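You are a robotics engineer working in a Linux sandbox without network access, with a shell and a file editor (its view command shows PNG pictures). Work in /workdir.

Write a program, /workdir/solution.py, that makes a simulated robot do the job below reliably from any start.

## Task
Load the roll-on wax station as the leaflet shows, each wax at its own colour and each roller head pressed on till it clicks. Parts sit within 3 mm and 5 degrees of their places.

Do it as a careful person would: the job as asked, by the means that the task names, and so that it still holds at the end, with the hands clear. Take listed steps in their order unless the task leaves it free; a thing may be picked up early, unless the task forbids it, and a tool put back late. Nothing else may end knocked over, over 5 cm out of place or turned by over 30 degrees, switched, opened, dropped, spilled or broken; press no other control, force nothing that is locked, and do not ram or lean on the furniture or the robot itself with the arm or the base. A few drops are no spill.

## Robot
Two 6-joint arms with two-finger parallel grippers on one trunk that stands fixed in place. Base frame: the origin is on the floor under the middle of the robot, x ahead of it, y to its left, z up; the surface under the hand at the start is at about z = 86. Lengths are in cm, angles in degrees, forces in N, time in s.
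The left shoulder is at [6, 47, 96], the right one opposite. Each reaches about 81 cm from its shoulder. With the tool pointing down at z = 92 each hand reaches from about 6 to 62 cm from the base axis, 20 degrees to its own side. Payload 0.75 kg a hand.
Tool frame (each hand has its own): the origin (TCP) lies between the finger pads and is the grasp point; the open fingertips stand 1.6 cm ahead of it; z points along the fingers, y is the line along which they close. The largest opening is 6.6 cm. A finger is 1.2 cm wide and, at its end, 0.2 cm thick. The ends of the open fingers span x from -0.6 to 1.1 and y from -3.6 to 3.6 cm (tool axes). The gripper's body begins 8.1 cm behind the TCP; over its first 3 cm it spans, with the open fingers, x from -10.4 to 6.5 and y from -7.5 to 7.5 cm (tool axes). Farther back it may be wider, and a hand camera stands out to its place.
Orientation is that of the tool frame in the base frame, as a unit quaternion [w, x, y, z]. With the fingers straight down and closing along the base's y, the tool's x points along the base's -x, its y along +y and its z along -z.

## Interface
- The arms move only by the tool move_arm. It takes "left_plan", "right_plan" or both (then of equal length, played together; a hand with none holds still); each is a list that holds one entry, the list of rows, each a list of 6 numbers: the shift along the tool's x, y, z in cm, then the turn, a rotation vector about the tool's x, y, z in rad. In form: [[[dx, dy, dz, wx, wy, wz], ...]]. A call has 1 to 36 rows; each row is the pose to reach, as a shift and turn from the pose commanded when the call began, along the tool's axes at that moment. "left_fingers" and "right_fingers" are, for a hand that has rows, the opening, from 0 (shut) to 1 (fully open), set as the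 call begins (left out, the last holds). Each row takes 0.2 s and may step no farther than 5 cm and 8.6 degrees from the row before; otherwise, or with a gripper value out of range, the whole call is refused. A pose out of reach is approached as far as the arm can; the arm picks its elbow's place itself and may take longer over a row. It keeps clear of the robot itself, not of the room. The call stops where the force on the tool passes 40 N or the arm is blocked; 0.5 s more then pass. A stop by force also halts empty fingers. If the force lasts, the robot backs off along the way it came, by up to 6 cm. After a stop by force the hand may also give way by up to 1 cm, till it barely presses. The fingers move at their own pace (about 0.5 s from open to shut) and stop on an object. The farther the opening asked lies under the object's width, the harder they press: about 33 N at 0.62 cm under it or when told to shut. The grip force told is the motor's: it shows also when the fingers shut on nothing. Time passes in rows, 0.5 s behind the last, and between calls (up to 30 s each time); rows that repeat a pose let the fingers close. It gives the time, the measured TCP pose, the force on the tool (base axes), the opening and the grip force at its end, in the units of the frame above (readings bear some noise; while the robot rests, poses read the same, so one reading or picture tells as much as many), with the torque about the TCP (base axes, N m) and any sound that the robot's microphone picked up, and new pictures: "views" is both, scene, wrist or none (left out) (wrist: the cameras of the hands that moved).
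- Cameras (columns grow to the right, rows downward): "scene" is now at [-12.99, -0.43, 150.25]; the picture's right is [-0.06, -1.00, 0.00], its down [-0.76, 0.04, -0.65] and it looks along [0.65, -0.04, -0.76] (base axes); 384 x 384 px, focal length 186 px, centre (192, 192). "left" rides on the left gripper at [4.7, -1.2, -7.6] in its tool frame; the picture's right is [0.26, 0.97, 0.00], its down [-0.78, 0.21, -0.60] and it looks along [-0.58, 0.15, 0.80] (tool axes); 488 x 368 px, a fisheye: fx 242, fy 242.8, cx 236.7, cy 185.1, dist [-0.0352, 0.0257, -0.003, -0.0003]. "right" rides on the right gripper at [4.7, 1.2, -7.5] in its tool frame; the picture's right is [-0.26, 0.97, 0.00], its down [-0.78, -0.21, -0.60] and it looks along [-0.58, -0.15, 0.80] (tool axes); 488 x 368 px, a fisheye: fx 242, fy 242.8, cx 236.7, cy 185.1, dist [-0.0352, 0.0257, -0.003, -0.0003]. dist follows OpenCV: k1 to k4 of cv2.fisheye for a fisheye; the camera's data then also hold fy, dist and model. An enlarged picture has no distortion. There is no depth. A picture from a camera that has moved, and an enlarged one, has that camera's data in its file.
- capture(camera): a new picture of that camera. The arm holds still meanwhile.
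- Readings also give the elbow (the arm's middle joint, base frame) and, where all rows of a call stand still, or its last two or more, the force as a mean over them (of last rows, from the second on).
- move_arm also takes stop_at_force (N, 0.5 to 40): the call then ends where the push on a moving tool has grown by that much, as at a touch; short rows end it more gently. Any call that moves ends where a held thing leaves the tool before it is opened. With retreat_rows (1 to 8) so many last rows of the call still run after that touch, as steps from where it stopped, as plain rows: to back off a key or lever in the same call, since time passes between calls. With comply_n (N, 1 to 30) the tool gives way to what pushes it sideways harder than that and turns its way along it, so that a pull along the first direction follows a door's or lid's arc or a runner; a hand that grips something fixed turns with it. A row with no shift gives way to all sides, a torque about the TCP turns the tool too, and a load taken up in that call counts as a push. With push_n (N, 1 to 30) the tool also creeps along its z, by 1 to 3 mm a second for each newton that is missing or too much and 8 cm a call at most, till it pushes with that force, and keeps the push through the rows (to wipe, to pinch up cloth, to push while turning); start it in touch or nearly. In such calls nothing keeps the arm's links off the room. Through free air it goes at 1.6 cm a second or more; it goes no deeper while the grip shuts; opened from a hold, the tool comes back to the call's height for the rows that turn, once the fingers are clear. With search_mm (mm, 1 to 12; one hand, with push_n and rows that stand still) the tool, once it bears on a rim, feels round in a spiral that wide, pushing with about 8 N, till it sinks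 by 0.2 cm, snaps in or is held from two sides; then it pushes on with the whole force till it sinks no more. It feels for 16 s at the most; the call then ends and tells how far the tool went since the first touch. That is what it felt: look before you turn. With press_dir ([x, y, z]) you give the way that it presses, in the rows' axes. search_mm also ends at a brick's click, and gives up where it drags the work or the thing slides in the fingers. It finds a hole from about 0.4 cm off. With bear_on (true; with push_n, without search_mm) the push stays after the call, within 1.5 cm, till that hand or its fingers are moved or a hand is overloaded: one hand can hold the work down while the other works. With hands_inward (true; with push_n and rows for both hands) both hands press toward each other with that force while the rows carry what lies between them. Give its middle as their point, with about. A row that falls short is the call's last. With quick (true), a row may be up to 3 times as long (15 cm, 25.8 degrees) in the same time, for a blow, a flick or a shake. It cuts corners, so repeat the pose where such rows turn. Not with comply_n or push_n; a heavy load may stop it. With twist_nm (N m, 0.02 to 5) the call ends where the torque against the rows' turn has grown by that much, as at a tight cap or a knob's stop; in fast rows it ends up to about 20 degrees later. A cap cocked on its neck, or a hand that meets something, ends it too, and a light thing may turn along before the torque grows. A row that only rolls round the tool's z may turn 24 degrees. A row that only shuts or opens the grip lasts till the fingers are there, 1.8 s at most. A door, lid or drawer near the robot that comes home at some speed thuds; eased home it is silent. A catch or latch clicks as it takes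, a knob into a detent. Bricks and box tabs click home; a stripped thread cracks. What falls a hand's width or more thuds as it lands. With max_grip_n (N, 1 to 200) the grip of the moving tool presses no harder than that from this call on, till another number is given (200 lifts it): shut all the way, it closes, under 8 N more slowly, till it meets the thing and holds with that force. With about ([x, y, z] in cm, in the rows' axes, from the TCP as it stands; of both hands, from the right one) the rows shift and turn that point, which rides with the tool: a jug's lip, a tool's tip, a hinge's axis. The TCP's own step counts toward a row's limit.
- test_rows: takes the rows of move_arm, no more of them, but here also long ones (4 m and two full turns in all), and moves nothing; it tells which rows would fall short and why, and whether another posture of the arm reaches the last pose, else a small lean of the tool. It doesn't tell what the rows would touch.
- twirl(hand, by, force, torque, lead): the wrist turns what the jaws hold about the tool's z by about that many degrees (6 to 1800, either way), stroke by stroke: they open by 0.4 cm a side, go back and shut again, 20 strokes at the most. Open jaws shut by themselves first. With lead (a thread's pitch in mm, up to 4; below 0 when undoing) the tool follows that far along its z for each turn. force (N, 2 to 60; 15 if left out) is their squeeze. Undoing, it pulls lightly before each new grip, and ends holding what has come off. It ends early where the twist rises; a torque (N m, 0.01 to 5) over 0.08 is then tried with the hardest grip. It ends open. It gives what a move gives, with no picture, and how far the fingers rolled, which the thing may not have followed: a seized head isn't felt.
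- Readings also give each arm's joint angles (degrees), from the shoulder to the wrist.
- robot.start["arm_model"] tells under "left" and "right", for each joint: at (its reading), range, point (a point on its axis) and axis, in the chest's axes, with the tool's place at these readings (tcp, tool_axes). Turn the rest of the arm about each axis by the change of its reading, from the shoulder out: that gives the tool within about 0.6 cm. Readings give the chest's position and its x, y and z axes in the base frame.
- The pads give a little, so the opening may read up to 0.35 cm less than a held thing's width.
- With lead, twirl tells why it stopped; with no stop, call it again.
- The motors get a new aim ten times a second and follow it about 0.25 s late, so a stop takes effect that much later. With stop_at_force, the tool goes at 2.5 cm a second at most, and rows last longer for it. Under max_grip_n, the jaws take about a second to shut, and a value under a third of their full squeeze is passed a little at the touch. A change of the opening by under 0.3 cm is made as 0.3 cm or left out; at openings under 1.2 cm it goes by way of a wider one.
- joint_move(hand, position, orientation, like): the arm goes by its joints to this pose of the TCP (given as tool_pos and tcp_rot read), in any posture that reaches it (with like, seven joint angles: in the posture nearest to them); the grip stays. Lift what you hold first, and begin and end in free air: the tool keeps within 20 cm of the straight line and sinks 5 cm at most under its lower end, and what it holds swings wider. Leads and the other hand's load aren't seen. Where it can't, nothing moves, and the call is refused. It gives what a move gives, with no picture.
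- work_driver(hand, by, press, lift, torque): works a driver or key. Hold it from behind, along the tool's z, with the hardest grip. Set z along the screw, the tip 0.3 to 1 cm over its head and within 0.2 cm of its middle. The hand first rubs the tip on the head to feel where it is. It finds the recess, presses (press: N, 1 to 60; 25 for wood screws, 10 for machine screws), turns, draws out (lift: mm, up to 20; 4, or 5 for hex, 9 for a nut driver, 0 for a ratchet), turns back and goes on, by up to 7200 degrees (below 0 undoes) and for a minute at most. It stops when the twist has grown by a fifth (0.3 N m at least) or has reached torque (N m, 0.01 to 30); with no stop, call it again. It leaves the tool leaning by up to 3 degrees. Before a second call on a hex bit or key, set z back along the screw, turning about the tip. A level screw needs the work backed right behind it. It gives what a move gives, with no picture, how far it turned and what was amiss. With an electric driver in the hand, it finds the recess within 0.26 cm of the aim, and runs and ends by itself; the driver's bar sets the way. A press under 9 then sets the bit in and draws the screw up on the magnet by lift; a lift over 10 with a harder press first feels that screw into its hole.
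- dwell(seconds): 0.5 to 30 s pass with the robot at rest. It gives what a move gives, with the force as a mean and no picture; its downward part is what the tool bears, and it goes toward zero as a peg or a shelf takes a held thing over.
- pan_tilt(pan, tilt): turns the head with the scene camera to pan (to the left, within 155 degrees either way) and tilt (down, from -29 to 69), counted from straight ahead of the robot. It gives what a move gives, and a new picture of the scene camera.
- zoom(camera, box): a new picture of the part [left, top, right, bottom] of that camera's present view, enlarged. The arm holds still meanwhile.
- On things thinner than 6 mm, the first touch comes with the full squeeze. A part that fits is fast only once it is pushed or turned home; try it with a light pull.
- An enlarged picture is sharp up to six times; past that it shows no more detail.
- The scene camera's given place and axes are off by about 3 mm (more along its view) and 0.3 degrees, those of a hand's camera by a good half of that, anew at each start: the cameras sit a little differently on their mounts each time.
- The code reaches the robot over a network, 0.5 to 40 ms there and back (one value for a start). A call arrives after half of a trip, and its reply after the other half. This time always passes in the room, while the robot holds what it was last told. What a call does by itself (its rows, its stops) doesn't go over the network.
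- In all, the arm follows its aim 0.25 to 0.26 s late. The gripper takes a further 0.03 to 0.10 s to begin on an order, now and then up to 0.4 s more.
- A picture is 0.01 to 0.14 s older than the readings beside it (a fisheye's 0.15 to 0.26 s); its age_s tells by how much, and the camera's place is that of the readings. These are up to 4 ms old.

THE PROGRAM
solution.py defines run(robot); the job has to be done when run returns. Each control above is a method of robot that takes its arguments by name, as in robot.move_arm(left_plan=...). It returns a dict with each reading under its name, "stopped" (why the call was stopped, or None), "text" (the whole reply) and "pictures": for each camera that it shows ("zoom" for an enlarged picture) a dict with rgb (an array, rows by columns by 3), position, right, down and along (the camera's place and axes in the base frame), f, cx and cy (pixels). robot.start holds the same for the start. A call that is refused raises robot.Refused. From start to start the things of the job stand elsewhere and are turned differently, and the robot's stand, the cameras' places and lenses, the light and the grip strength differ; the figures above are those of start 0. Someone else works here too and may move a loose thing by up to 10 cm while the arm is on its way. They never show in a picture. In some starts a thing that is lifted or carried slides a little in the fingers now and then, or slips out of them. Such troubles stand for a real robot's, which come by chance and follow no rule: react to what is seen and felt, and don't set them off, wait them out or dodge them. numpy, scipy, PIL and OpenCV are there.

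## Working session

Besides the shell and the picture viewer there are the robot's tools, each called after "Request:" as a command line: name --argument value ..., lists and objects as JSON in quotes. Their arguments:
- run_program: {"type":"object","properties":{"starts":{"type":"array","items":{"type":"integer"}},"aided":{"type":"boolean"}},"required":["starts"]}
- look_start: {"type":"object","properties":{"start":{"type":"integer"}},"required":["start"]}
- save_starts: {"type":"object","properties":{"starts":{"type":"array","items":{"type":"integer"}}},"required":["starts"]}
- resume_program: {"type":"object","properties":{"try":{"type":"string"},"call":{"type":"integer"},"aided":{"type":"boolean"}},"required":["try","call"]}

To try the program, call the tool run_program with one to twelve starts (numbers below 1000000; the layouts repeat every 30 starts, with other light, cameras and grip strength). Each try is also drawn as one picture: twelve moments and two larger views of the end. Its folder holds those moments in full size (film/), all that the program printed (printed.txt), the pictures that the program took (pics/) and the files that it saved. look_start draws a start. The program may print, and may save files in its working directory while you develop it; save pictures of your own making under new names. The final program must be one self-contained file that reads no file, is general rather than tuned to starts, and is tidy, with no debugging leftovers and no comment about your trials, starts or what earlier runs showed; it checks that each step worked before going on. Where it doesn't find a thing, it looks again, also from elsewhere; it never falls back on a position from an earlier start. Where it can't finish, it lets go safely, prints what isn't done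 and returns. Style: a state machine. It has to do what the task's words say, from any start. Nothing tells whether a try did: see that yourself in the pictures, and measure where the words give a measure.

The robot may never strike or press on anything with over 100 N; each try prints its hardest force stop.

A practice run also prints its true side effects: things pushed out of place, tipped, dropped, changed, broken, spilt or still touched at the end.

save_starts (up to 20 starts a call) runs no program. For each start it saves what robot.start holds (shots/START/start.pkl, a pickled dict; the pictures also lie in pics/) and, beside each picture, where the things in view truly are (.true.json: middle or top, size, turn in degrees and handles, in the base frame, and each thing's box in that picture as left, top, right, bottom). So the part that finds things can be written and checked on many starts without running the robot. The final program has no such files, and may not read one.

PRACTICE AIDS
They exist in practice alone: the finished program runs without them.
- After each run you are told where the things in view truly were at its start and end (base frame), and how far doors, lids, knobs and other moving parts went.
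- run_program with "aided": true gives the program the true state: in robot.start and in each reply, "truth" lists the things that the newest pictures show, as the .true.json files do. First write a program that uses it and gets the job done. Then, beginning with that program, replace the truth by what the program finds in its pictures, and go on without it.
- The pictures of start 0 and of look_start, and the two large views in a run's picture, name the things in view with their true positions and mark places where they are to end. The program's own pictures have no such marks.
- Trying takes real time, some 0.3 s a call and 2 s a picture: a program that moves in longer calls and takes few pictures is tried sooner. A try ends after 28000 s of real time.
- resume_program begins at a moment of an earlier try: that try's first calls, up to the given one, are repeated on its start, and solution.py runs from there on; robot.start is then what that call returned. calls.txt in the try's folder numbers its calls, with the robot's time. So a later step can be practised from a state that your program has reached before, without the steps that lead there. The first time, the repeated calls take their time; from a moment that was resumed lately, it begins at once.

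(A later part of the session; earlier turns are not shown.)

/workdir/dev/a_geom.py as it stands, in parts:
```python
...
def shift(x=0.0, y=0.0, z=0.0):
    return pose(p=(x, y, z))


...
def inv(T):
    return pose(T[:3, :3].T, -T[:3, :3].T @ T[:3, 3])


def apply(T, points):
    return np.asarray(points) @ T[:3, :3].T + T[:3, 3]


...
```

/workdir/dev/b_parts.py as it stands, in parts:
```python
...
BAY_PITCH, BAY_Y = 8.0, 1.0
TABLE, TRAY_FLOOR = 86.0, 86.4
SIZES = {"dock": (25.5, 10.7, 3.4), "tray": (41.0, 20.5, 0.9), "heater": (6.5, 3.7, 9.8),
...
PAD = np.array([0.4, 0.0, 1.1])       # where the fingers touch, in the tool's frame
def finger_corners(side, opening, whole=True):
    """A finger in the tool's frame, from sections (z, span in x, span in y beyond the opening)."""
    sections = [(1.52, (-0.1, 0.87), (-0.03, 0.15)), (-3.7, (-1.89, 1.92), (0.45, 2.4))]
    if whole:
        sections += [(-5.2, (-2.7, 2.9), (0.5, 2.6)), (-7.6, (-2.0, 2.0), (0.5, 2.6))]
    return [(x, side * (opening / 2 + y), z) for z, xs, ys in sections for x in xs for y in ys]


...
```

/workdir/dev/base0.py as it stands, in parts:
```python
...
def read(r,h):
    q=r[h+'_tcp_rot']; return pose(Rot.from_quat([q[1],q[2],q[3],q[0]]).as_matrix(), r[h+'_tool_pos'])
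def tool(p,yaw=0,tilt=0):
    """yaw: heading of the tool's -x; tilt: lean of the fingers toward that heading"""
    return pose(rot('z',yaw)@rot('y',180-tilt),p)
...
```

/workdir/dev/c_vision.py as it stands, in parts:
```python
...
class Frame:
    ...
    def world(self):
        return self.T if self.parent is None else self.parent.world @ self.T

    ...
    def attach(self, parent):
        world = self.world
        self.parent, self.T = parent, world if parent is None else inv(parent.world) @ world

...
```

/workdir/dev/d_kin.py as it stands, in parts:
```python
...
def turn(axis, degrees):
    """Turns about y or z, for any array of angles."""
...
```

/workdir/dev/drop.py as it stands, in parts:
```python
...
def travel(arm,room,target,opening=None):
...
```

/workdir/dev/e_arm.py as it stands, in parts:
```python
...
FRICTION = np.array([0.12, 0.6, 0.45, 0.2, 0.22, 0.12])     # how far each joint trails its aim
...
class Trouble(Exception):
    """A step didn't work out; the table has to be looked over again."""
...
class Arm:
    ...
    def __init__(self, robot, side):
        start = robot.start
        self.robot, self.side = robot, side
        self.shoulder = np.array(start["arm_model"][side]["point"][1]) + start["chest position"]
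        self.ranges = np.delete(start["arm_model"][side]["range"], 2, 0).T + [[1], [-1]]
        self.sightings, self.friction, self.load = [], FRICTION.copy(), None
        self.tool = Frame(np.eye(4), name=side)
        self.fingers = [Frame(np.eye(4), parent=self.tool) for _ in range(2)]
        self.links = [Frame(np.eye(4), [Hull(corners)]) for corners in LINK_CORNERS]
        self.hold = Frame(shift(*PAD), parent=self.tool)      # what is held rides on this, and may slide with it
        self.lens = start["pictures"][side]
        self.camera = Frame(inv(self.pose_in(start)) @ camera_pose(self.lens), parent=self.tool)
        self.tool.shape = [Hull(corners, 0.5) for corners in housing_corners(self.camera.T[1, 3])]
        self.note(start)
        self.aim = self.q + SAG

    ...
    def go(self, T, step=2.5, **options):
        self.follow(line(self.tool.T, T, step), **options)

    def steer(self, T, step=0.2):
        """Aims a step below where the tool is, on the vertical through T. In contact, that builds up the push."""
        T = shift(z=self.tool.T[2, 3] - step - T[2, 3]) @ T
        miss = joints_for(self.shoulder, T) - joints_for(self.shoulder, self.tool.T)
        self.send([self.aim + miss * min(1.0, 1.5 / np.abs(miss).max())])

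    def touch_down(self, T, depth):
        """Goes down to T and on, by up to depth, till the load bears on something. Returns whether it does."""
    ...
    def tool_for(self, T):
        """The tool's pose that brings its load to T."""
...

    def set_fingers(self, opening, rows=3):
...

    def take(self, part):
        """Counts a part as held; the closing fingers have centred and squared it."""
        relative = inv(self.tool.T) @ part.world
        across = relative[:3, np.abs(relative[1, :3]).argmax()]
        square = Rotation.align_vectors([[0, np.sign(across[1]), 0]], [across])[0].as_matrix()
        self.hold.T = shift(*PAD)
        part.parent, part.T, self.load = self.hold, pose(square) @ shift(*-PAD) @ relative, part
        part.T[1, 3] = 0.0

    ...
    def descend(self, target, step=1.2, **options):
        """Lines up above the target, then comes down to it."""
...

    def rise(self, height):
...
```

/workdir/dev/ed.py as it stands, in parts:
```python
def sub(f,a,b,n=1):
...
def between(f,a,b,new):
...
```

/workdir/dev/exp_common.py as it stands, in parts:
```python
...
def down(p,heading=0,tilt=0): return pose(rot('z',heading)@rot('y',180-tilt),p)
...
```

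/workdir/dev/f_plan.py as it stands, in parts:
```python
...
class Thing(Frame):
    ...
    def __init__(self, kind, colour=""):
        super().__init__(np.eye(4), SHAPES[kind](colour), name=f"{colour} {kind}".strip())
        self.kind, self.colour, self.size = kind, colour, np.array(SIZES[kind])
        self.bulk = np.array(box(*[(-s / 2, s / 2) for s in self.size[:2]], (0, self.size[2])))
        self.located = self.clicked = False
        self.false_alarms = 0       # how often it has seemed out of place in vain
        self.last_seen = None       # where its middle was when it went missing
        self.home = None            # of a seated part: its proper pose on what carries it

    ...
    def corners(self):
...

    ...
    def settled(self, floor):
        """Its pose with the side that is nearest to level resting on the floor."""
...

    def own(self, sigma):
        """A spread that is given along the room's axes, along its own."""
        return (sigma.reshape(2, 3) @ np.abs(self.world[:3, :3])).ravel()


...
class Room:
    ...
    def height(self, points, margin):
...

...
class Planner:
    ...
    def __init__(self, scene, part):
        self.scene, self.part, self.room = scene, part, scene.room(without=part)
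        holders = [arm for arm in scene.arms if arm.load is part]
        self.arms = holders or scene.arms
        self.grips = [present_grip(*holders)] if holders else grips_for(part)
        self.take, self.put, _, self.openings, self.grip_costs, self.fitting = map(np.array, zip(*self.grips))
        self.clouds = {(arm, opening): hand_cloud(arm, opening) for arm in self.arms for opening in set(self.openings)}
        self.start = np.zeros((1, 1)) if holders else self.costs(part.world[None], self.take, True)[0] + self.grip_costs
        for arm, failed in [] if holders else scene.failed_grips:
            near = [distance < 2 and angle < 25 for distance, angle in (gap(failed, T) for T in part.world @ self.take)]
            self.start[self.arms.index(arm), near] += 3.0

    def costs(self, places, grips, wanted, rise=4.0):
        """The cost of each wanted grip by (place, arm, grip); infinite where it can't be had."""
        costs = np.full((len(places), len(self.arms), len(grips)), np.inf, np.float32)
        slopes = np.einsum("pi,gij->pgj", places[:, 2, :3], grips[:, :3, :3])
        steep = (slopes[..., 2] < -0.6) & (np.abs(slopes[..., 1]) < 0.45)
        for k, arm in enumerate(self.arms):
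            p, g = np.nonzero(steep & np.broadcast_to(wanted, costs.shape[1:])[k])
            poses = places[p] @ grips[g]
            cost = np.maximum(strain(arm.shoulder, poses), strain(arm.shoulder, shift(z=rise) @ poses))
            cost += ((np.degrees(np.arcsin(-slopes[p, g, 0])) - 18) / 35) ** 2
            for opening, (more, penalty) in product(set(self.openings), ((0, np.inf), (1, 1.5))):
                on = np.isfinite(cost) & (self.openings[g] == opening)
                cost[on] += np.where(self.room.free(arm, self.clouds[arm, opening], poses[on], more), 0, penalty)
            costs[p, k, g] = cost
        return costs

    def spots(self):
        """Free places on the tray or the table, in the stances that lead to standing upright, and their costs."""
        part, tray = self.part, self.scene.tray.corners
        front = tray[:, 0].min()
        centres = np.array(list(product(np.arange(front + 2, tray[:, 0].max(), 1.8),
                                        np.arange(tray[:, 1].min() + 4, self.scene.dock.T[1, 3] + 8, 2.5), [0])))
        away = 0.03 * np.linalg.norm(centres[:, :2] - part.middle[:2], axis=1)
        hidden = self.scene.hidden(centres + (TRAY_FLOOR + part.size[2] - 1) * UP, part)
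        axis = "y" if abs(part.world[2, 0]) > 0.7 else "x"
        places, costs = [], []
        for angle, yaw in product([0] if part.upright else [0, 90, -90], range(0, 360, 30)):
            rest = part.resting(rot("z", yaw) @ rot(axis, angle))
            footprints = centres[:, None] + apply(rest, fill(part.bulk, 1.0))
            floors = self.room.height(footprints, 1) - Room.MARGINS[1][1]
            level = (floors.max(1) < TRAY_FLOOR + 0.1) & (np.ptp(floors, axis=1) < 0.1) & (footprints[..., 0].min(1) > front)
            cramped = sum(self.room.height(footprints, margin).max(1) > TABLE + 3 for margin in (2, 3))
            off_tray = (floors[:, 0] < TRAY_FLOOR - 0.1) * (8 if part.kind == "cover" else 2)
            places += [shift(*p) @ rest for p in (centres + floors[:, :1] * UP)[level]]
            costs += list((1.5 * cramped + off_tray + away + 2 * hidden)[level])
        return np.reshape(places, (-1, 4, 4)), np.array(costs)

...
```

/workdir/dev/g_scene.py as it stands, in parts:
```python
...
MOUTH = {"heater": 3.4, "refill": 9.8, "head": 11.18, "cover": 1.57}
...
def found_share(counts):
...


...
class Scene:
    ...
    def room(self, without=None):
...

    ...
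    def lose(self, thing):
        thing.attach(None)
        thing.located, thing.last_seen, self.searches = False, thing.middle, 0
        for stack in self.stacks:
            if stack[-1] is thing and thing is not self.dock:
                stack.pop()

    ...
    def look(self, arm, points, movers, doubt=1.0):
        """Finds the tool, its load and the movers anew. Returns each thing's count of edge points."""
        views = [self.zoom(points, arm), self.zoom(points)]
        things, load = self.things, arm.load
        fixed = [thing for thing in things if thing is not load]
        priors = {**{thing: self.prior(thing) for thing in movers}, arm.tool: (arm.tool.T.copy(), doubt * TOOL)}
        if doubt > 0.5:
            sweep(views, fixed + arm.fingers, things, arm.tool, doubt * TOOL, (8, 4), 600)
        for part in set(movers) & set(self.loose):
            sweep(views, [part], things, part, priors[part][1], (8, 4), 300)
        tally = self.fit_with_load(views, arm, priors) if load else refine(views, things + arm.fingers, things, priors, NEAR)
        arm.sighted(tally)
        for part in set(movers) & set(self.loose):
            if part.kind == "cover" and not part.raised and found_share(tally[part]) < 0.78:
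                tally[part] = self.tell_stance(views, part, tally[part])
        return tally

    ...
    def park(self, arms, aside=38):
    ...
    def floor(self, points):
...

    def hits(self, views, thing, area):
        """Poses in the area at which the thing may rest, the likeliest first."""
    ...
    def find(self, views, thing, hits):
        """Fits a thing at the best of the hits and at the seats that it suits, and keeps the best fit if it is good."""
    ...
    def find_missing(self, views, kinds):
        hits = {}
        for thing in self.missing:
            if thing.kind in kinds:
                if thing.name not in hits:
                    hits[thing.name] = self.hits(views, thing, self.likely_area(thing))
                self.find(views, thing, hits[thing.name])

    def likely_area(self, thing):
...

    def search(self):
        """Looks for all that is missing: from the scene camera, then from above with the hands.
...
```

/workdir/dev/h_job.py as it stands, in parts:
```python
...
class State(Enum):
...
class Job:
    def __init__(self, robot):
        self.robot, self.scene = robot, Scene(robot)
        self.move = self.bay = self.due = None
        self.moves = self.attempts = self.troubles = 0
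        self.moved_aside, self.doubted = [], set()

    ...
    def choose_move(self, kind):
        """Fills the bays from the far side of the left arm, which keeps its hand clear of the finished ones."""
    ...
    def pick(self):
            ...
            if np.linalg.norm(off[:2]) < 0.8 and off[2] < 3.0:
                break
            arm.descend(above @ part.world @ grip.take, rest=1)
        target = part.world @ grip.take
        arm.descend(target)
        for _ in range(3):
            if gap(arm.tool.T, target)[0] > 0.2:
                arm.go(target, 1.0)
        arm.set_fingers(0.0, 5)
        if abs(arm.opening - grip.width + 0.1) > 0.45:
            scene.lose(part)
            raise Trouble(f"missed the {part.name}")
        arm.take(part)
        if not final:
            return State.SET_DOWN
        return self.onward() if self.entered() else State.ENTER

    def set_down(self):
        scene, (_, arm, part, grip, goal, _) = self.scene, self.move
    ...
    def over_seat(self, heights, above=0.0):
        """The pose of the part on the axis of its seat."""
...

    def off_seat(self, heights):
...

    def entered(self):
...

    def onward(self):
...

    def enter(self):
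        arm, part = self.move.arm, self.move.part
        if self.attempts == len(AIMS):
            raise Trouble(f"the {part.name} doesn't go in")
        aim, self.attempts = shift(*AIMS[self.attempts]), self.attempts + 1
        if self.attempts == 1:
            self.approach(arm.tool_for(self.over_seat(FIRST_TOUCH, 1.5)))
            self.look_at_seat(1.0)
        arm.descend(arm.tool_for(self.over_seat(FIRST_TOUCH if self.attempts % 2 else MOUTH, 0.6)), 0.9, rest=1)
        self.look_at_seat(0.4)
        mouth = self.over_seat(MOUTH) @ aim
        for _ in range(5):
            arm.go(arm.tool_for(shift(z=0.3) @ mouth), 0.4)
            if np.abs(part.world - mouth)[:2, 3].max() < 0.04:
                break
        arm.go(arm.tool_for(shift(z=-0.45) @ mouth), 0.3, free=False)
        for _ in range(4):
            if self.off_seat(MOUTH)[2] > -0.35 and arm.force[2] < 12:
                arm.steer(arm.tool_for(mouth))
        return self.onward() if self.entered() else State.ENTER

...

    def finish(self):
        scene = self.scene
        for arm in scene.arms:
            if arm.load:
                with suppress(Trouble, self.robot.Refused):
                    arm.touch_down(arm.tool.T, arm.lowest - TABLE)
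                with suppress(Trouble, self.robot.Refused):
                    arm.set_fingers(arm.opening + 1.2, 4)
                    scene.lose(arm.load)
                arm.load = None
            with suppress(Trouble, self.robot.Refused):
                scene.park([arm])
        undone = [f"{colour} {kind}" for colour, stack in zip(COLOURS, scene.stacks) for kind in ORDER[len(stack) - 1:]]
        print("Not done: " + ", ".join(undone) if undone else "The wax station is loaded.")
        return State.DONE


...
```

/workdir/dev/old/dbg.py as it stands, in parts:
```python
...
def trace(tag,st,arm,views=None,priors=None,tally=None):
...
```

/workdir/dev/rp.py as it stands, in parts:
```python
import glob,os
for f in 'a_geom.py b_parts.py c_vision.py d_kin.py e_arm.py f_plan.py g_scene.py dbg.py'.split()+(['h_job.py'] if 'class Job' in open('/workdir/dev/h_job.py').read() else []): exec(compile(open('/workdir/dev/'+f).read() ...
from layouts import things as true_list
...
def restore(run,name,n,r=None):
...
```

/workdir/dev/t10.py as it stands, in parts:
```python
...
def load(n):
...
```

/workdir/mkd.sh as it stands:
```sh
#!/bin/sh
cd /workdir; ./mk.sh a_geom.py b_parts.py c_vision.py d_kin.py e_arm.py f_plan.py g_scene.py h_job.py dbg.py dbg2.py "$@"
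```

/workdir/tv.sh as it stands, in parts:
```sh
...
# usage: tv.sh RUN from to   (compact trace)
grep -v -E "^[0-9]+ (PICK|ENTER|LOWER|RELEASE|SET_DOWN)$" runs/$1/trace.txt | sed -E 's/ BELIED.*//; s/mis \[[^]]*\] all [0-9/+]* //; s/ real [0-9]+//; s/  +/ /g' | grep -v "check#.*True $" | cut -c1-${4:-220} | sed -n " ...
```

View /workdir/v/a.png

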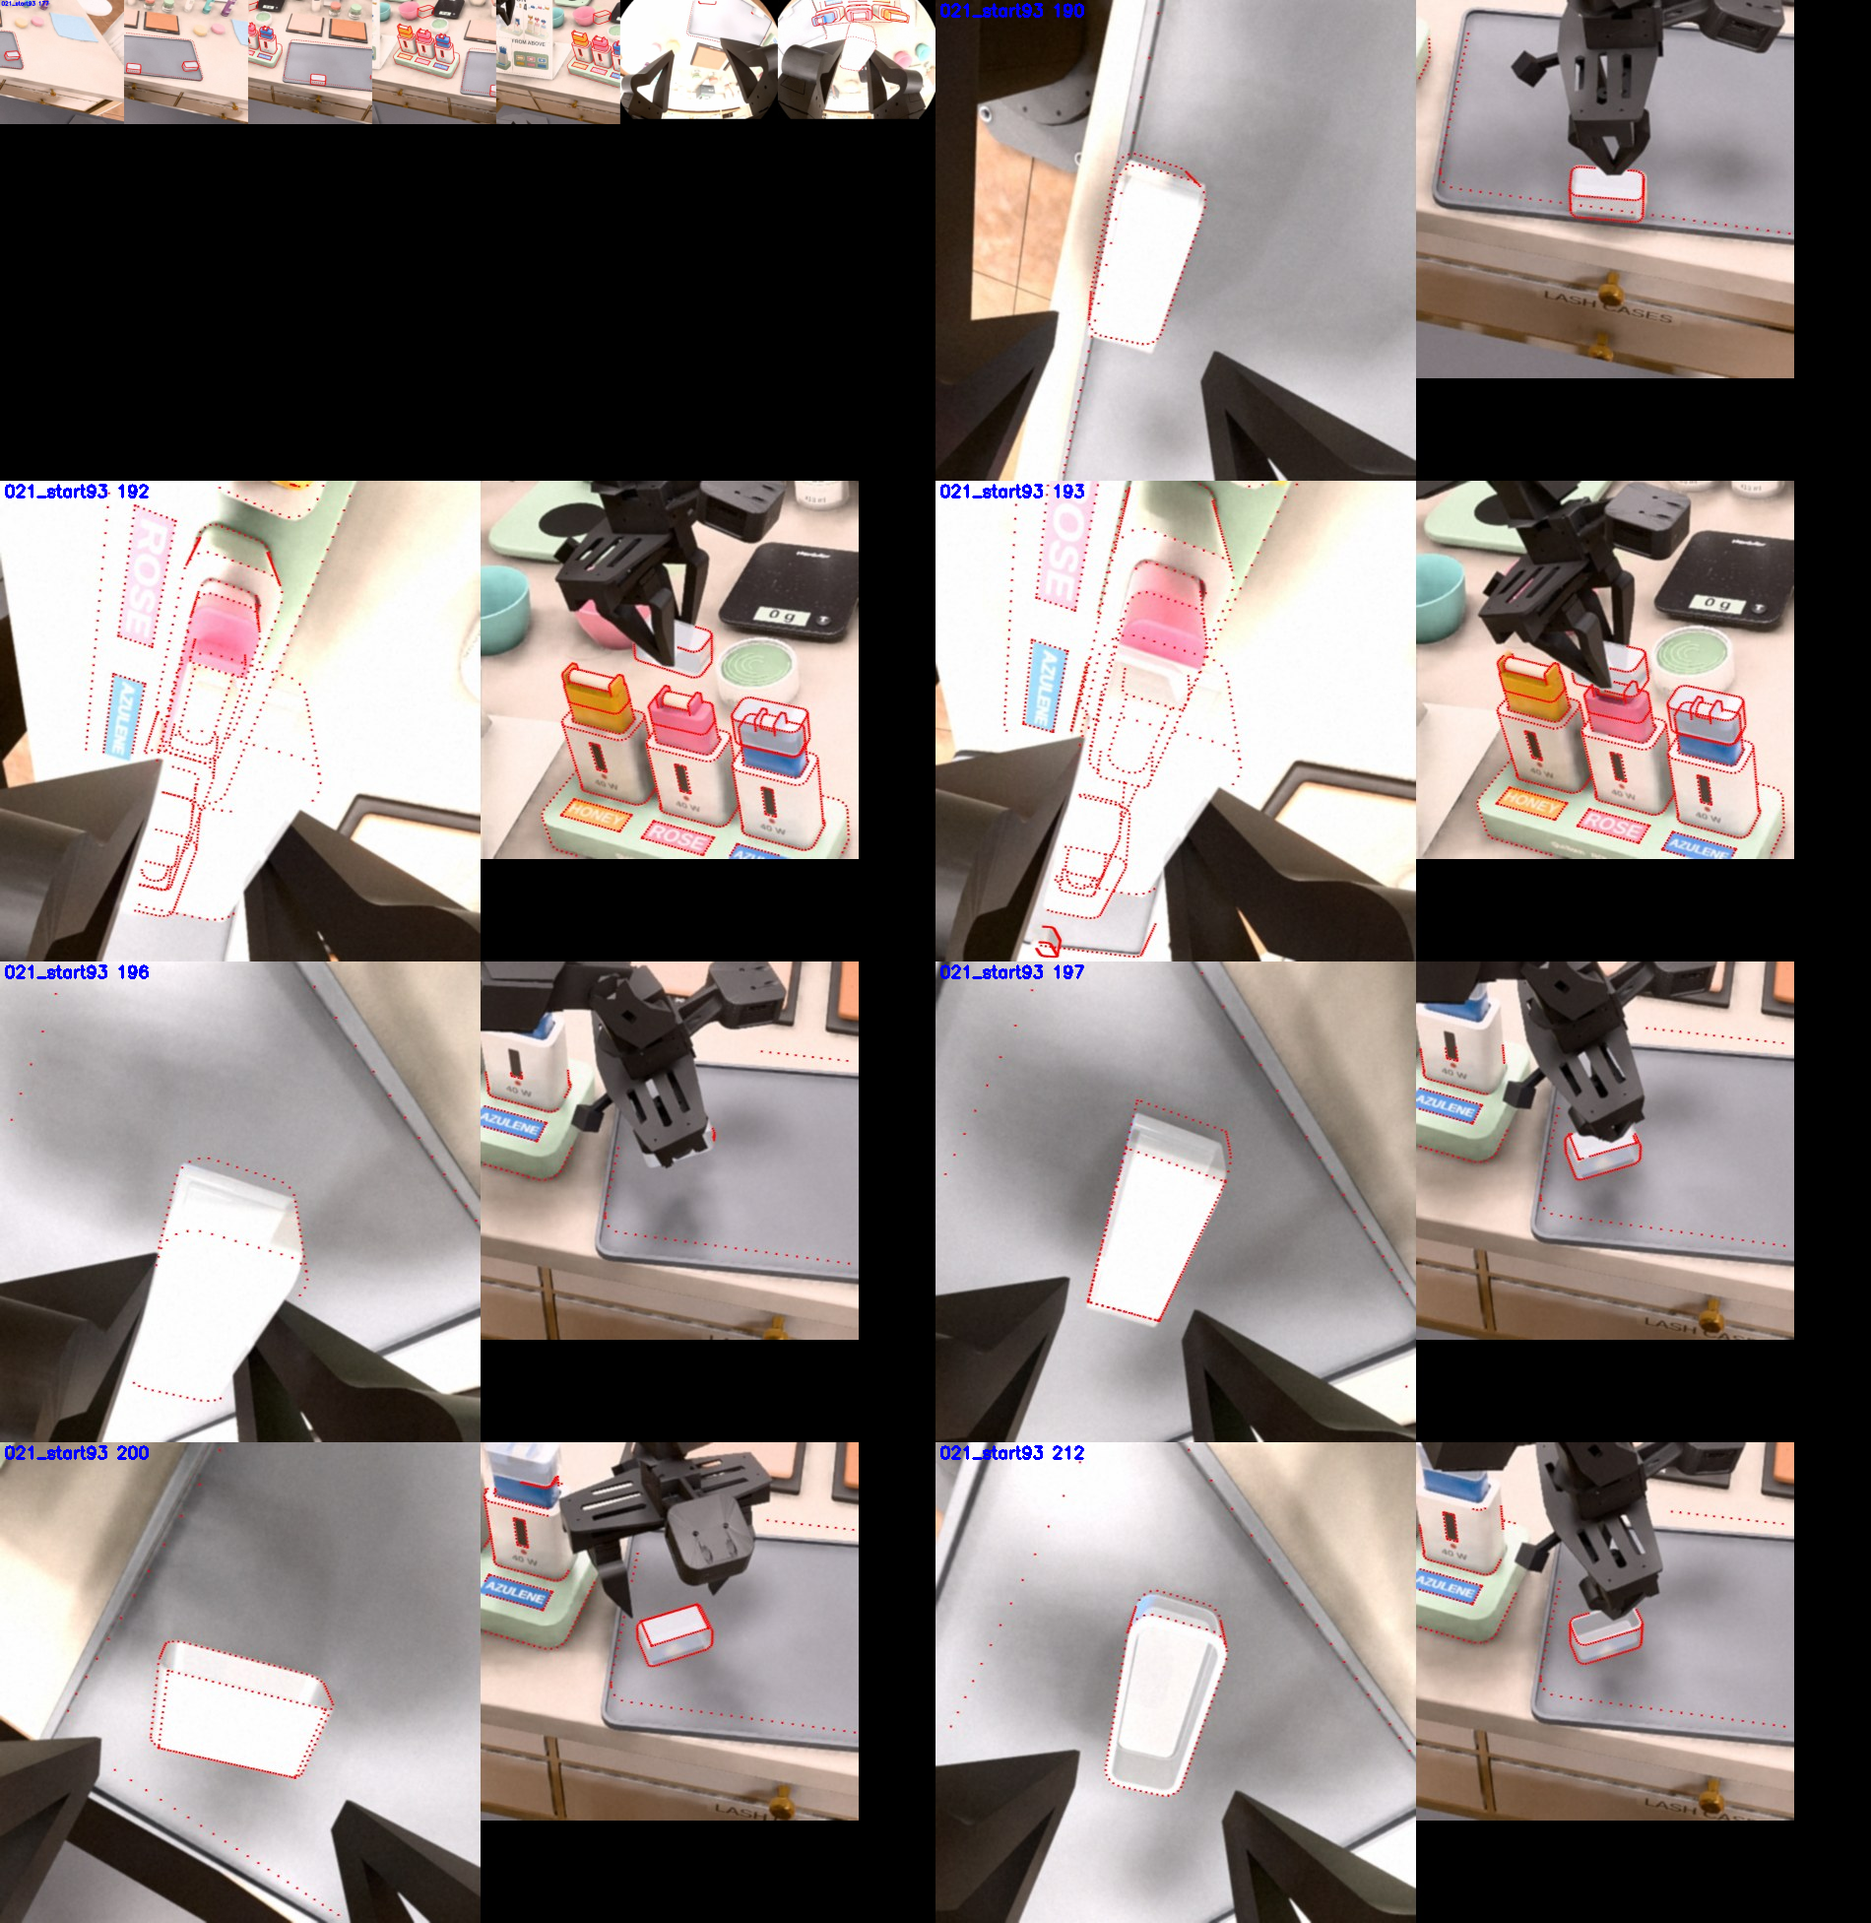

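```bash
cd /workdir/dev; sed -n '/^class Prism/,/^class Hull/p' a_geom.py; cd ..; python3 - <<'E'
import glob,re,collections
W=collections.defaultdict(list)
for f in sorted(glob.glob('runs/02[01]_*/trace.txt'))+sorted(glob.glob('runs/019_*/trace.txt')):
    cur=None; out=[]
    for l in open(f):
        m=re.search(r'MOVE (.*?) \[.* w ([\d.]+) cost',l)
        if m: cur=(m[1].split()[-1],m[2])
        m=re.search(r'\] w ([\d.]+)$',l)
        if m and cur:
            if cur[0]=='cover': out.append(f'{cur[1]}:{m[1]}')
            cur=None
    print(f.split('/')[1],' '.join(out[:12]))
E
```

```text
class Prism:
    """A rounded box along its own z. Its edges are named by the cue that falls off across them.

    rim: the cue of its outline; top: the cue round its top face, where that is seen.
    A prism without height is a print or the mouth of a hole, and has only its top edge.
    A clear face shows only while it is level and catches the light.
    """

    def __init__(self, size, r, zs, rim=None, top=None, at=np.eye(4), step=0.3, opaque=True):
        self.half, self.r, self.zs = np.array(size) / 2, r, zs
        self.rim, self.top, self.at, self.step, self.opaque = rim, top, at, step, opaque
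        self.ring, self.normals = outline(*self.half, r, step)
        self.hull = None
        if zs[1] > zs[0]:
            turns = np.radians([0, 22.5, 45, 67.5, 90])
            quarter = self.half - r + r * np.c_[np.cos(turns), np.sin(turns)]
            self.hull = Hull(apply(at, [(sx * x, sy * y, z) for x, y in quarter
                                        for sx in (1, -1) for sy in (1, -1) for z in zs]))

    def hides(self, eye, points):
        return self.hull.hides(eye, points) if self.hull and self.opaque else np.zeros(len(points), bool)

    def edges(self, eye, up):
        """Points, tangents, outward directions and cues of the edges that face the eye."""
        eye = apply(inv(self.at), eye)
        top = None if self.top == "clear" and abs(up @ self.at[:3, 2]) < 0.7 else self.top
        side = np.c_[self.normals, np.zeros(len(self.ring))]
        side_seen = ((eye[:2] - self.ring) * self.normals).sum(1) > 0
        tangent = np.cross(UP, side)
        groups = []
        for z, sign in ((self.zs[1], 1), (self.zs[0], -1)):
            points = np.c_[self.ring, np.full(len(self.ring), z)]
            cap_seen = (eye[2] - z) * sign > 0
            if sign > 0 and top and (cap_seen or not self.opaque):
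                groups.append((points, tangent, side, top))
            elif self.rim:
                on = side_seen != cap_seen
                groups.append((points[on], tangent[on], side[on] + sign * UP, self.rim))
        if self.rim:
            count = max(2, int((self.zs[1] - self.zs[0]) / self.step))
            heights = self.zs[0] + (np.arange(count) + 0.5) / count * (self.zs[1] - self.zs[0])
            for signs in np.array([(1, 1), (-1, 1), (-1, -1), (1, -1)]):
                corner = signs * (self.half - self.r)
                toward = eye[:2] - corner
                opening = np.arccos(min(1.0, self.r / np.linalg.norm(toward)))
                for turn in np.arctan2(toward[1], toward[0]) + np.array([opening, -opening]):
                    normal = np.array([np.cos(turn), np.sin(turn)])
                    if (normal * signs >= 0).all():
                        points = np.c_[np.tile(corner + self.r * normal, (count, 1)), heights]
                        groups.append((points, np.tile(UP, (count, 1)), np.tile([*normal, 0], (count, 1)), self.rim))
        R = self.at[:3, :3]
        return [(apply(self.at, p), t @ R.T, o @ R.T, cue) for p, t, o, cue in groups if len(p)]
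020_start100 2.8:2.73 2.8:2.73 2.8:2.73 2.8:2.73 2.8:2.73 2.8:2.73
020_start102 2.8:2.73 2.8:2.73 2.8:2.73 2.8:2.73 2.8:2.73 2.8:2.73
020_start106 2.8:2.72 2.8:2.72 2.8:2.72 2.8:2.75 2.8:2.72
020_start108 2.8:2.74 2.8:2.74 2.8:2.74 2.8:2.74 2.8:2.74 2.8:2.74
020_start49 2.8:2.73 2.8:2.73 2.8:2.73 2.8:2.73
020_start75 
020_start91 2.8:2.72 2.8:2.72 2.8:2.72 2.8:2.72 2.8:2.74 2.8:2.72
020_start92 2.8:2.72 2.8:2.72 2.8:2.74 2.8:2.72 2.8:2.74 2.8:2.72
020_start95 2.8:2.73 2.8:2.73 2.8:2.73 2.8:2.73 2.8:2.73 2.8:2.73
020_start96 2.8:2.74 2.8:2.74 2.8:2.74 2.8:2.74 2.8:2.74 2.8:2.74
020_start97 2.8:2.72 2.8:2.72 2.8:2.72 2.8:2.72 2.8:2.72 2.8:2.72
020_start98 2.8:2.74 2.8:2.74 2.8:2.74 2.8:2.74 2.8:2.74
021_start101 
021_start103 
021_start104 2.8:2.72 2.8:2.72 2.8:2.72 2.8:2.72 2.8:2.72 2.8:2.72
021_start105 2.8:2.72 2.8:2.72 2.8:2.72 2.8:2.72 2.8:2.72 2.8:2.72
021_start107 2.8:2.72 2.8:2.72 5.6:5.53 2.8:2.72 2.8:2.72 2.8:2.72
021_start109 2.8:2.72 2.8:2.72 2.8:2.72 2.8:2.73
021_start90 2.8:2.73 5.6:5.52 5.6:5.52 2.8:2.73 2.8:2.73 2.8:2.73 2.8:2.73 2.8:2.73
021_start93 2.8:2.71 2.8:2.71 2.8:2.71 2.8:2.71 2.8:2.21 5.6:5.51 5.6:5.54 2.8:2.71 2.8:2.71 2.8:2.71 2.8:2.71 2.8:2.71
021_start94 2.8:2.73 2.8:2.73 2.8:2.73 2.8:2.73 2.8:2.73 2.8:2.73
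021_start99 2.8:2.72 2.8:2.72 2.8:2.72 2.8:2.75 2.8:2.72 2.8:2.75
019_start49 2.8:2.73 2.8:2.73
019_start60 2.8:2.71 2.8:2.71 2.8:2.71 2.8:2.71 2.8:2.71 2.8:2.71
019_start62 2.8:2.72 2.8:2.72 2.8:2.72 2.8:2.72 2.8:2.72 2.8:2.72
019_start63 2.8:2.71 2.8:2.71 2.8:2.71 2.8:2.71 2.8:2.71 2.8:2.71
019_start64 2.8:2.73 2.8:2.73 2.8:2.73 2.8:2.73 2.8:2.73 2.8:2.73
019_start66 2.8:2.73 2.8:2.73 2.8:2.73 2.8:2.73 2.8:2.73 2.8:2.73
019_start67 2.8:2.73 2.8:2.73 2.8:2.73 2.8:2.73 2.8:2.73 2.8:2.73
019_start69 2.8:2.72 2.8:2.72 2.8:2.72 2.8:2.72 2.8:2.72 2.8:2.72
019_start73 2.8:2.71 2.8:2.71 2.8:2.71 2.8:2.71 2.8:2.71 2.8:2.71
019_start74 2.8:2.73 2.8:2.73 2.8:2.73 2.8:2.73 2.8:2.73 2.8:2.73
019_start75 
019_start79 2.8:2.72 2.8:2.75 2.8:2.72 2.8:2.72 2.8:2.72
```

```bash
cd /workdir; grep -v "steer\| go " runs/021_start103/trace.txt | sed -E 's/mis \[[^]]*\] all [0-9/+]* //; s/ real [0-9]+//; s/  +/ /g' | cut -c1-230 | tail -26; python3 mo.py 2 021_start103:76,77,78,79,80,81
```

```text
665 LOWER
672 RELEASE
676 look#77 l | refill [.01 .07 .14][.7 .3 0] 55/76+55/58 | tool [-.04 -0 .05][-.1 .4 -.4] 49/92+75/96
676 check#78 True arefi:51/118
676 MOVE azulene head [30.56 9.89 87.46] left to [31.42 7.95 86.4] tilt 50 w 5.0 cost 10.8 call 399
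676 PICK
689 check#79 True arefi:50/118
689 look#80 l | head [-.07 -.01 .35][.1 8.2 0] 112/141+0/0 | tool [-.14 .21 -.07][0 .1 .1] 63/88+0/0
700 SET_DOWN
712 LOST tray [38.96 -7.53 86.44]
712 LOST honey head [34.14 -6.03 87.59]
712 LOST rose head [30.7 -12.79 87.82]
712 LOST cover [46.1 -21.87 87.63]
712 LOST cover [39.8 -22.19 87.68]
712 LOST cover [31.85 -23.53 87.76]
712 check#81 False ttray:10/117 hhead:49/247 rhead:14/151 ccove:40/137 ccove:30/137 ccove:9/137
712 TROUBLE Trouble('something has been moved')
712 RECOVER
728 check#82 True arefi:55/103 ahead:1/17
728 SEARCH
730 find#83 ('dock', 'tray') missing ['tray']
730 SEARCH
740 find#84 ('dock', 'tray') missing ['tray']
740 FINISH
746 REPLY 438 None {'heard': 'thud'}
746 LOST azulene head [23.71 47.95 116.1]
```

View /workdir/v/a.png

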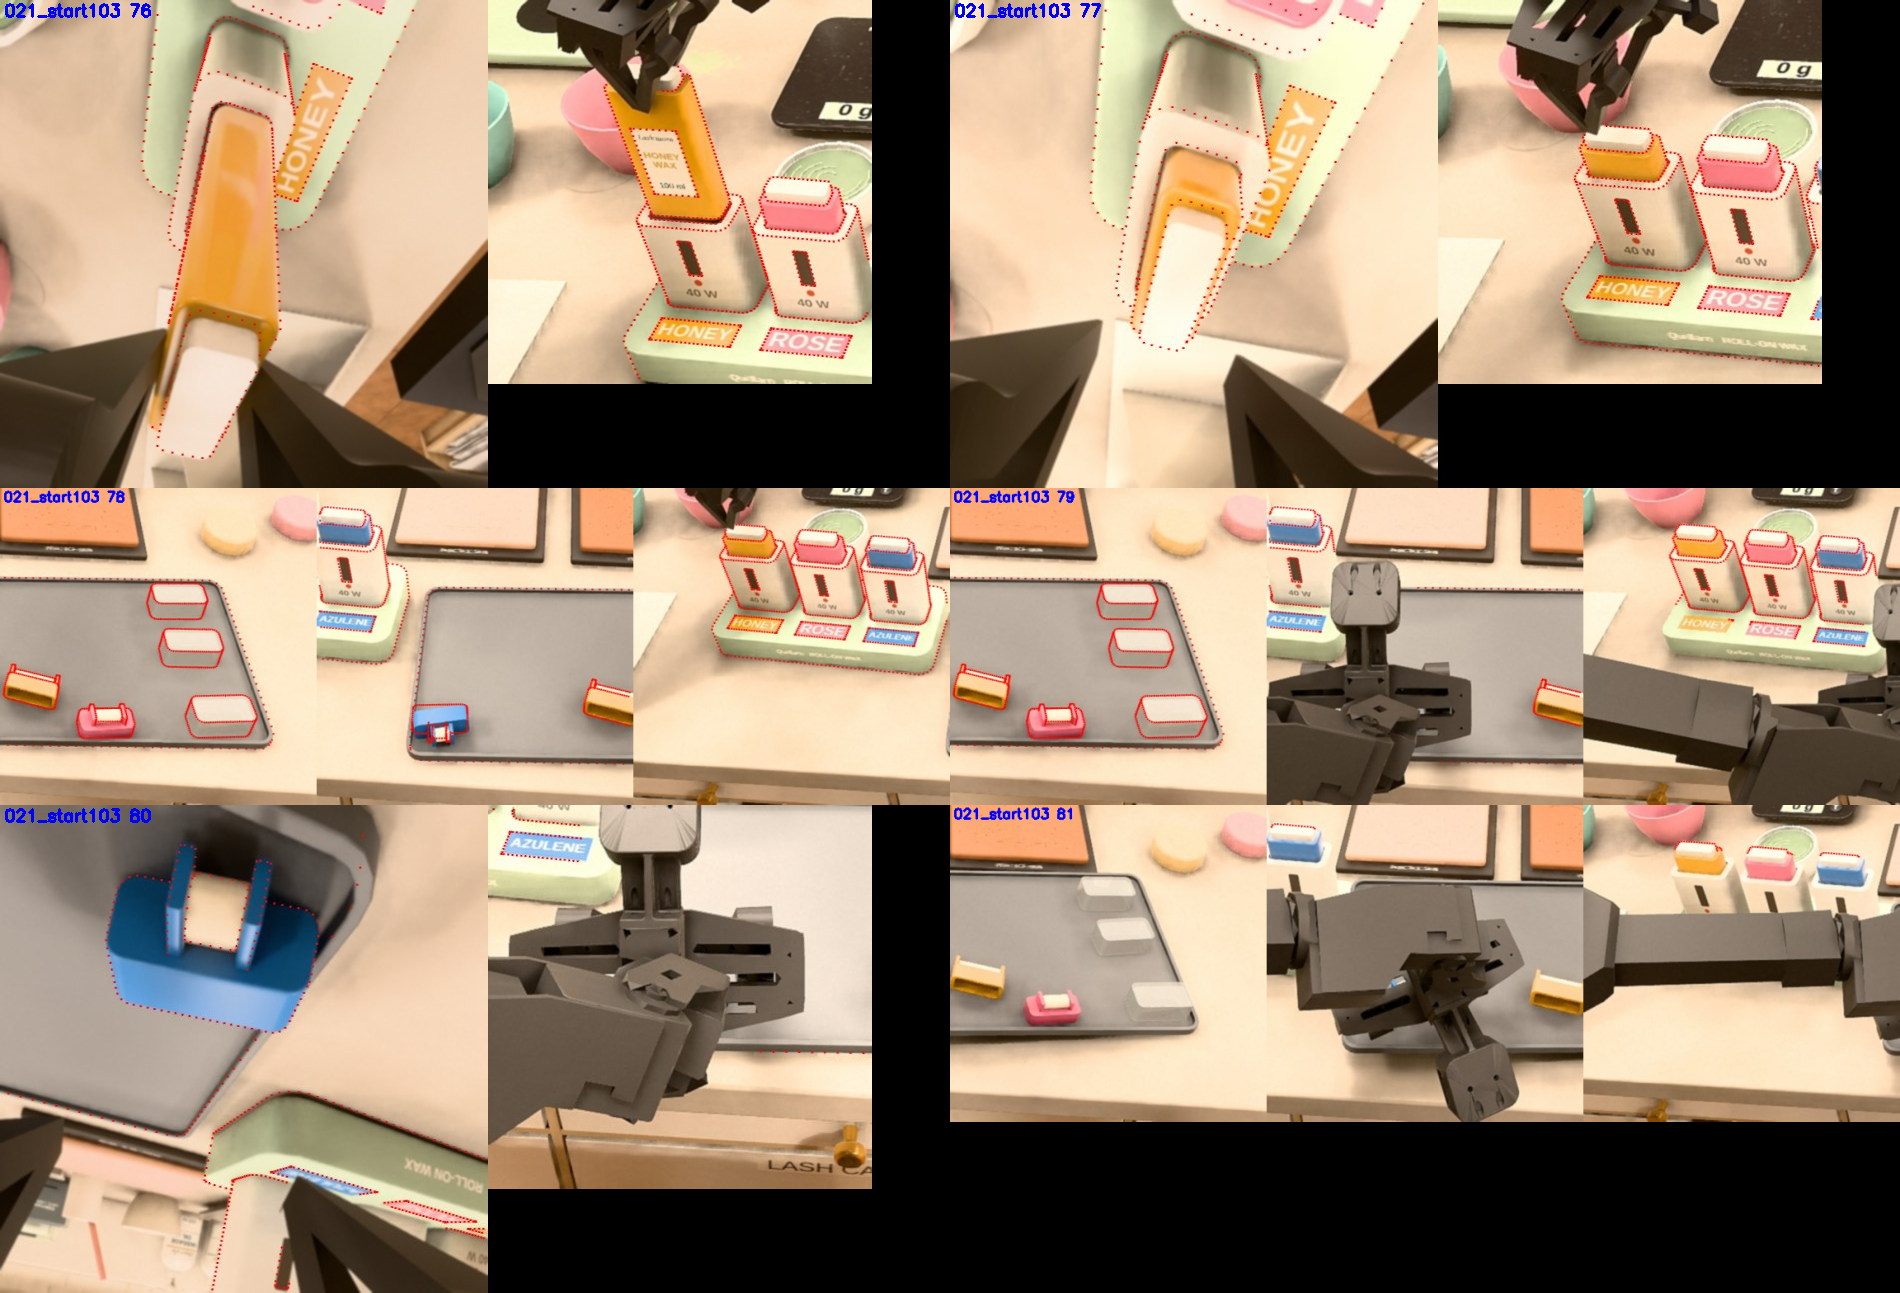

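```bash
cd /workdir/dev; mkdir -p old/v21; cp [a-h]_*.py old/v21/; cat ed.py; cat y5.py; python3 - <<'E'
from ed import sub, between
# --- fingers must not close over the rim
sub('f_plan.py','''        self.take, self.put, _, self.openings, self.grip_costs, self.fitting = map(np.array, zip(*self.grips))
''','''        self.take, self.put, widths, self.openings, self.grip_costs, self.fitting = map(np.array, zip(*self.grips))
        self.shut_tips = np.array([finger_corners(1, width)[:4] + finger_corners(-1, width)[:4] for width in widths])
''')
sub('f_plan.py','''            for opening, (more, penalty) in product(set(self.openings), ((0, np.inf), (1, 1.5))):
''','''            tips = self.shut_tips[g] @ np.swapaxes(poses[:, :3, :3], 1, 2) + poses[:, None, :3, 3]
            cost[(tips[..., 2] < np.minimum(self.room.height(tips, 0), TRAY_RIM + 0.1)).any(1)] = np.inf     # would pinch it
            for opening, (more, penalty) in product(set(self.openings), ((0, np.inf), (1, 1.5))):
''')
sub('b_parts.py','TABLE, TRAY_FLOOR = 86.0, 86.4','TABLE, TRAY_FLOOR, TRAY_RIM = 86.0, 86.4, 86.9')
# --- a cover's stance by touch
sub('f_plan.py','''        self.false_alarms = 0       # how often''','''        self.stance_felt = False    # whether touch has told which side is up
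        self.false_alarms = 0       # how often''')
sub('f_plan.py','''    def own(self, sigma):''','''    def turn_over(self, angle):
        """Corrects the pose by a turn about its long axis."""
        middle = shift(z=self.size[2] / 2)
        self.T, self.stance_felt = self.T @ middle @ turn("x", angle) @ inv(middle), True

    def own(self, sigma):''')
sub('f_plan.py','''        for angle, yaw in product([0] if part.upright else [0, 90, -90], range(0, 360, 30)):
''','''        angles = [0] if part.upright else [0, 90, -90, 180] if part.kind == "cover" else [0, 90, -90]
        for angle, yaw in product(angles, range(0, 360, 30)):
''')
sub('g_scene.py','''        thing.located, thing.last_seen, self.searches = False, thing.middle, 0
''','''        thing.located = thing.stance_felt = False
        thing.last_seen, self.searches = thing.middle, 0
''')
sub('g_scene.py','''            if part.kind == "cover" and not part.raised and found_share(tally[part]) < 0.78:''','''            if part.kind == "cover" and not (part.raised or part.stance_felt) and found_share(tally[part]) < 0.78:''')
sub('g_scene.py','''                if thing.name not in hits:
                    hits[thing.name] = self.hits(views, thing, self.likely_area(thing))
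                self.find(views, thing, hits[thing.name])
''','''                last = thing.T
                if thing.name not in hits:
                    hits[thing.name] = self.hits(views, thing, self.likely_area(thing))
                self.find(views, thing, hits[thing.name])
                if not thing.located:
                    thing.T = last
''')
sub('h_job.py','''        arm.set_fingers(0.0, 5)
''','''        arm.set_fingers(0.0, 5)
        if part.kind == "cover" and 0.2 < grip.width - arm.opening < 0.7 and grip.width < 3:
            part.turn_over(90)
            part.T = part.settled(scene.floor(part.middle[None])[0])
            raise Trouble("the cover lies on its side")
''')
sub('h_job.py','''        for _ in range(5):
            arm.go(arm.tool_for(shift(z=0.3) @ mouth), 0.4)
            if np.abs(part.world - mouth)[:2, 3].max() < 0.04:
                break
''','''        self.line_up(mouth)
''')
sub('h_job.py','''    def enter(self):
''','''    def line_up(self, mouth):
        """Brings the part just over the mouth. A cover that has tumbled and is stopped on the way is upside down."""
        arm, part = self.move.arm, self.move.part
        try:
            for _ in range(5):
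                arm.go(arm.tool_for(shift(z=0.3) @ mouth), 0.4)
                if np.abs(part.world - mouth)[:2, 3].max() < 0.04:
                    break
        finally:
            if part.kind == "cover" and part.last_seen is not None and (arm.reply["stopped"] or arm.force[2] > 25):
                part.turn_over(180)
                raise Trouble("the cover is upside down")

    def enter(self):
''')
sub('h_job.py','''        arm.take(part)
        if not final:''','''        self.origin = part.world
        arm.take(part)
        if not final:''')
sub('h_job.py','self.move = self.bay = self.due = None','self.move = self.bay = self.due = self.origin = None')
between('h_job.py','    def finish(self):','        undone = [','''    def put_back(self, arm):
        """Returns the load to where it was taken from, and lets go of it there."""
        part, target = arm.load, arm.tool_for(self.origin)
        arm.travel(self.scene.room(), shift(z=1.5) @ target)
        arm.descend(shift(z=1.5) @ target)
        arm.touch_down(shift(z=1.0) @ target, 2.0)
        arm.set_fingers(arm.opening + 1.0, 4)
        part.attach(None)
        arm.load = None
        arm.rise(4.0)

    def finish(self):
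        scene = self.scene
        for arm in scene.arms:
            with suppress(Trouble, self.robot.Refused):
                if arm.load:
                    self.put_back(arm)
                scene.park([arm])
''')
E
sed -n '/def put_back/,$p' h_job.py
```

```text
def sub(f,a,b,n=1):
    s=open(f).read(); assert s.count(a)>=1,(f,a); open(f,'w').write(s.replace(a,b) if n==0 else s.replace(a,b,n))
def between(f,a,b,new):
    s=open(f).read(); i=s.index(a); j=s.index(b,i); open(f,'w').write(s[:i]+new+s[j:])
exec(open('rp.py').read())
import sys
sc,args=restore(sys.argv[1],'choose_move',int(sys.argv[2])); kind=args[0]
for t in sc.things: print(t.name,t.middle,'yaw %.0f'%np.degrees(np.arctan2(t.world[1,0],t.world[0,0])),'up',t.world[2,:3])
print('tray',sc.tray.corners.min(0),sc.tray.corners.max(0))
for bay in range(3):
    if sc.next_kind(bay)!=kind: continue
    seat=sc.seat(bay); print('seat',seat[:3,3])
    for part in sc.loose:
        if not sc.suits(part,bay): continue
        t0=time.time(); P=Planner(sc,part); print(part.name,'start grips',np.isfinite(P.start).sum(1),P.start.min(1))
        places=np.array([seat,seat@HALF_TURN]); c=P.costs(places,P.put,P.fitting,MOUTH[kind]-SEAT[kind]+2)
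        print('seat grips',np.isfinite(c).sum(2).tolist(),c.min(2).tolist())
        for pl,k,g in np.argwhere(np.isfinite(c)):
            T=places[pl]@P.put[g]; arm=P.arms[k]; cloud=with_load(P.clouds[arm,P.grips[g].opening],part,inv(P.take[g]))
            print(pl,k,g,c[pl,k,g].round(1),joints_for(arm.shoulder,T).round(),'start',P.start[k,g].round(1), 'route from park', P.room.route(arm,cloud,tool_down((24,38,TABLE+31),0,0),T) is not None)
        m=P.to_seat(seat,MOUTH[kind]-SEAT[kind]+2); print(m and (m.cost,m.arm.side,m.goal[:3,3],m.final),time.time()-t0)
    def put_back(self, arm):
        """Returns the load to where it was taken from, and lets go of it there."""
        part, target = arm.load, arm.tool_for(self.origin)
        arm.travel(self.scene.room(), shift(z=1.5) @ target)
        arm.descend(shift(z=1.5) @ target)
        arm.touch_down(shift(z=1.0) @ target, 2.0)
        arm.set_fingers(arm.opening + 1.0, 4)
        part.attach(None)
        arm.load = None
        arm.rise(4.0)

    def finish(self):
        scene = self.scene
        for arm in scene.arms:
            with suppress(Trouble, self.robot.Refused):
                if arm.load:
                    self.put_back(arm)
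                scene.park([arm])
        undone = [f"{colour} {kind}" for colour, stack in zip(COLOURS, scene.stacks) for kind in ORDER[len(stack) - 1:]]
        print("Not done: " + ", ".join(undone) if undone else "The wax station is loaded.")
        return State.DONE


def run(robot):
    Job(robot).run()
```

```bash
cd /workdir/dev; python3 - <<'E'
from ed import sub, between
between('h_job.py','    def line_up(self, mouth):','    def enter(self):','''    def feed(self, mouth):
        """Lines the part up just over the mouth, and slips it in."""
        arm, part = self.move.arm, self.move.part
        for _ in range(5):
            arm.go(arm.tool_for(shift(z=0.3) @ mouth), 0.4)
            if np.abs(part.world - mouth)[:2, 3].max() < 0.04:
                break
        arm.go(arm.tool_for(shift(z=-0.45) @ mouth), 0.3, free=False)
        for _ in range(4):
            if self.off_seat(MOUTH)[2] > -0.35 and arm.force[2] < 12:
                arm.steer(arm.tool_for(mouth))

''')
between('h_job.py','        mouth = self.over_seat(MOUTH) @ aim','        return self.onward() if self.entered() else State.ENTER\n\n    def lower','''        try:
            self.feed(self.over_seat(MOUTH) @ aim)
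        except Trouble:
            if part.kind == "cover" and part.last_seen is not None:     # it may have tumbled, and is upside down
                part.turn_over(180)
            raise
''')
sub('h_job.py','''        self.origin = part.world
''','')
sub('h_job.py','self.move = self.bay = self.due = self.origin = None','self.move = self.bay = self.due = None')
between('h_job.py','    def put_back(self, arm):','    def finish(self):','')
sub('h_job.py','self.put_back(arm)','arm.put_back(scene.room())')
sub('e_arm.py','''        self.sightings, self.friction, self.load = [], FRICTION.copy(), None
''','''        self.sightings, self.friction = [], FRICTION.copy()
        self.load = self.taken_at = None
''')
sub('e_arm.py','''        self.hold.T = shift(*PAD)
        part.parent''','''        self.hold.T, self.taken_at = shift(*PAD), self.tool.T.copy()
        part.parent''')
open('e_arm.py','a').write('''
    def put_back(self, room):
        """Returns the load to where it was taken from, and lets go of it there."""
        lowest = apply(self.taken_at @ inv(self.tool.T), self.load.corners)[:, 2].min()
        above = shift(z=1.0 + max(0.0, TRAY_FLOOR - lowest)) @ self.taken_at
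        self.travel(room, above)
        self.descend(above)
        self.touch_down(shift(z=-0.5) @ above, 1.5)
        self.set_fingers(self.opening + 1.0, 4)
        self.load.attach(None)
        self.load = None
        self.rise(4.0)
''')
E
cat > y7.py <<'E'
exec(open('rp.py').read())
sc,args=restore(sys.argv[1],'choose_move',int(sys.argv[2]))
j=Job.__new__(Job); j.scene=sc; j.moved_aside=[]; t0=time.time()
ok=j.choose_move(args[0]); m=j.move
T=m.part.world@m.grip.take
print(ok,m.part.name,m.part.middle,m.arm.side,m.final,m.goal[:3,3],m.cost,m.grip.width,m.grip.opening,'tips',apply(T,finger_corners(1,m.grip.width)[:4]+finger_corners(-1,m.grip.width)[:4]),time.time()-t0)
print(sc.tray.corners[::2])
E
OMP_NUM_THREADS=1 python3 y7.py 021_start103 79
```

```text
True azulene head [30.56 9.89 87.46] left False [31.42 7.95 86.4] 13.291916468369473 5.0 5.9 tips [[31.42 12.45 87.92]
 [31.41 12.63 87.92]
 [30.8 12.4 87.18]
 [30.79 12.58 87.18]
 [31.87 7.53 87.92]
 [31.89 7.36 87.92]
 [31.25 7.48 87.18]
 [31.27 7.3 87.18]] 2.820892572402954
[[50.31 -27.44 85.99]
 [29.84 -28.55 85.98]
 [48.09 13.5 86.01]
 [27.62 12.39 86]]
```

```bash
cd /workdir; cat > dev/quit.py <<'E'
_approach=Job.approach
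def approach(j,target,opening=None):
    _approach(j,target,opening)
    if j.move.arm.load and j.moves>=2:
        j.scene.lose(j.scene.tray); j.scene.search=lambda:setattr(j.scene,'searches',j.scene.searches+1); raise Trouble('forced')
Job.approach=approach
E
./mkd.sh quit.py
```

```text
(no output)
```

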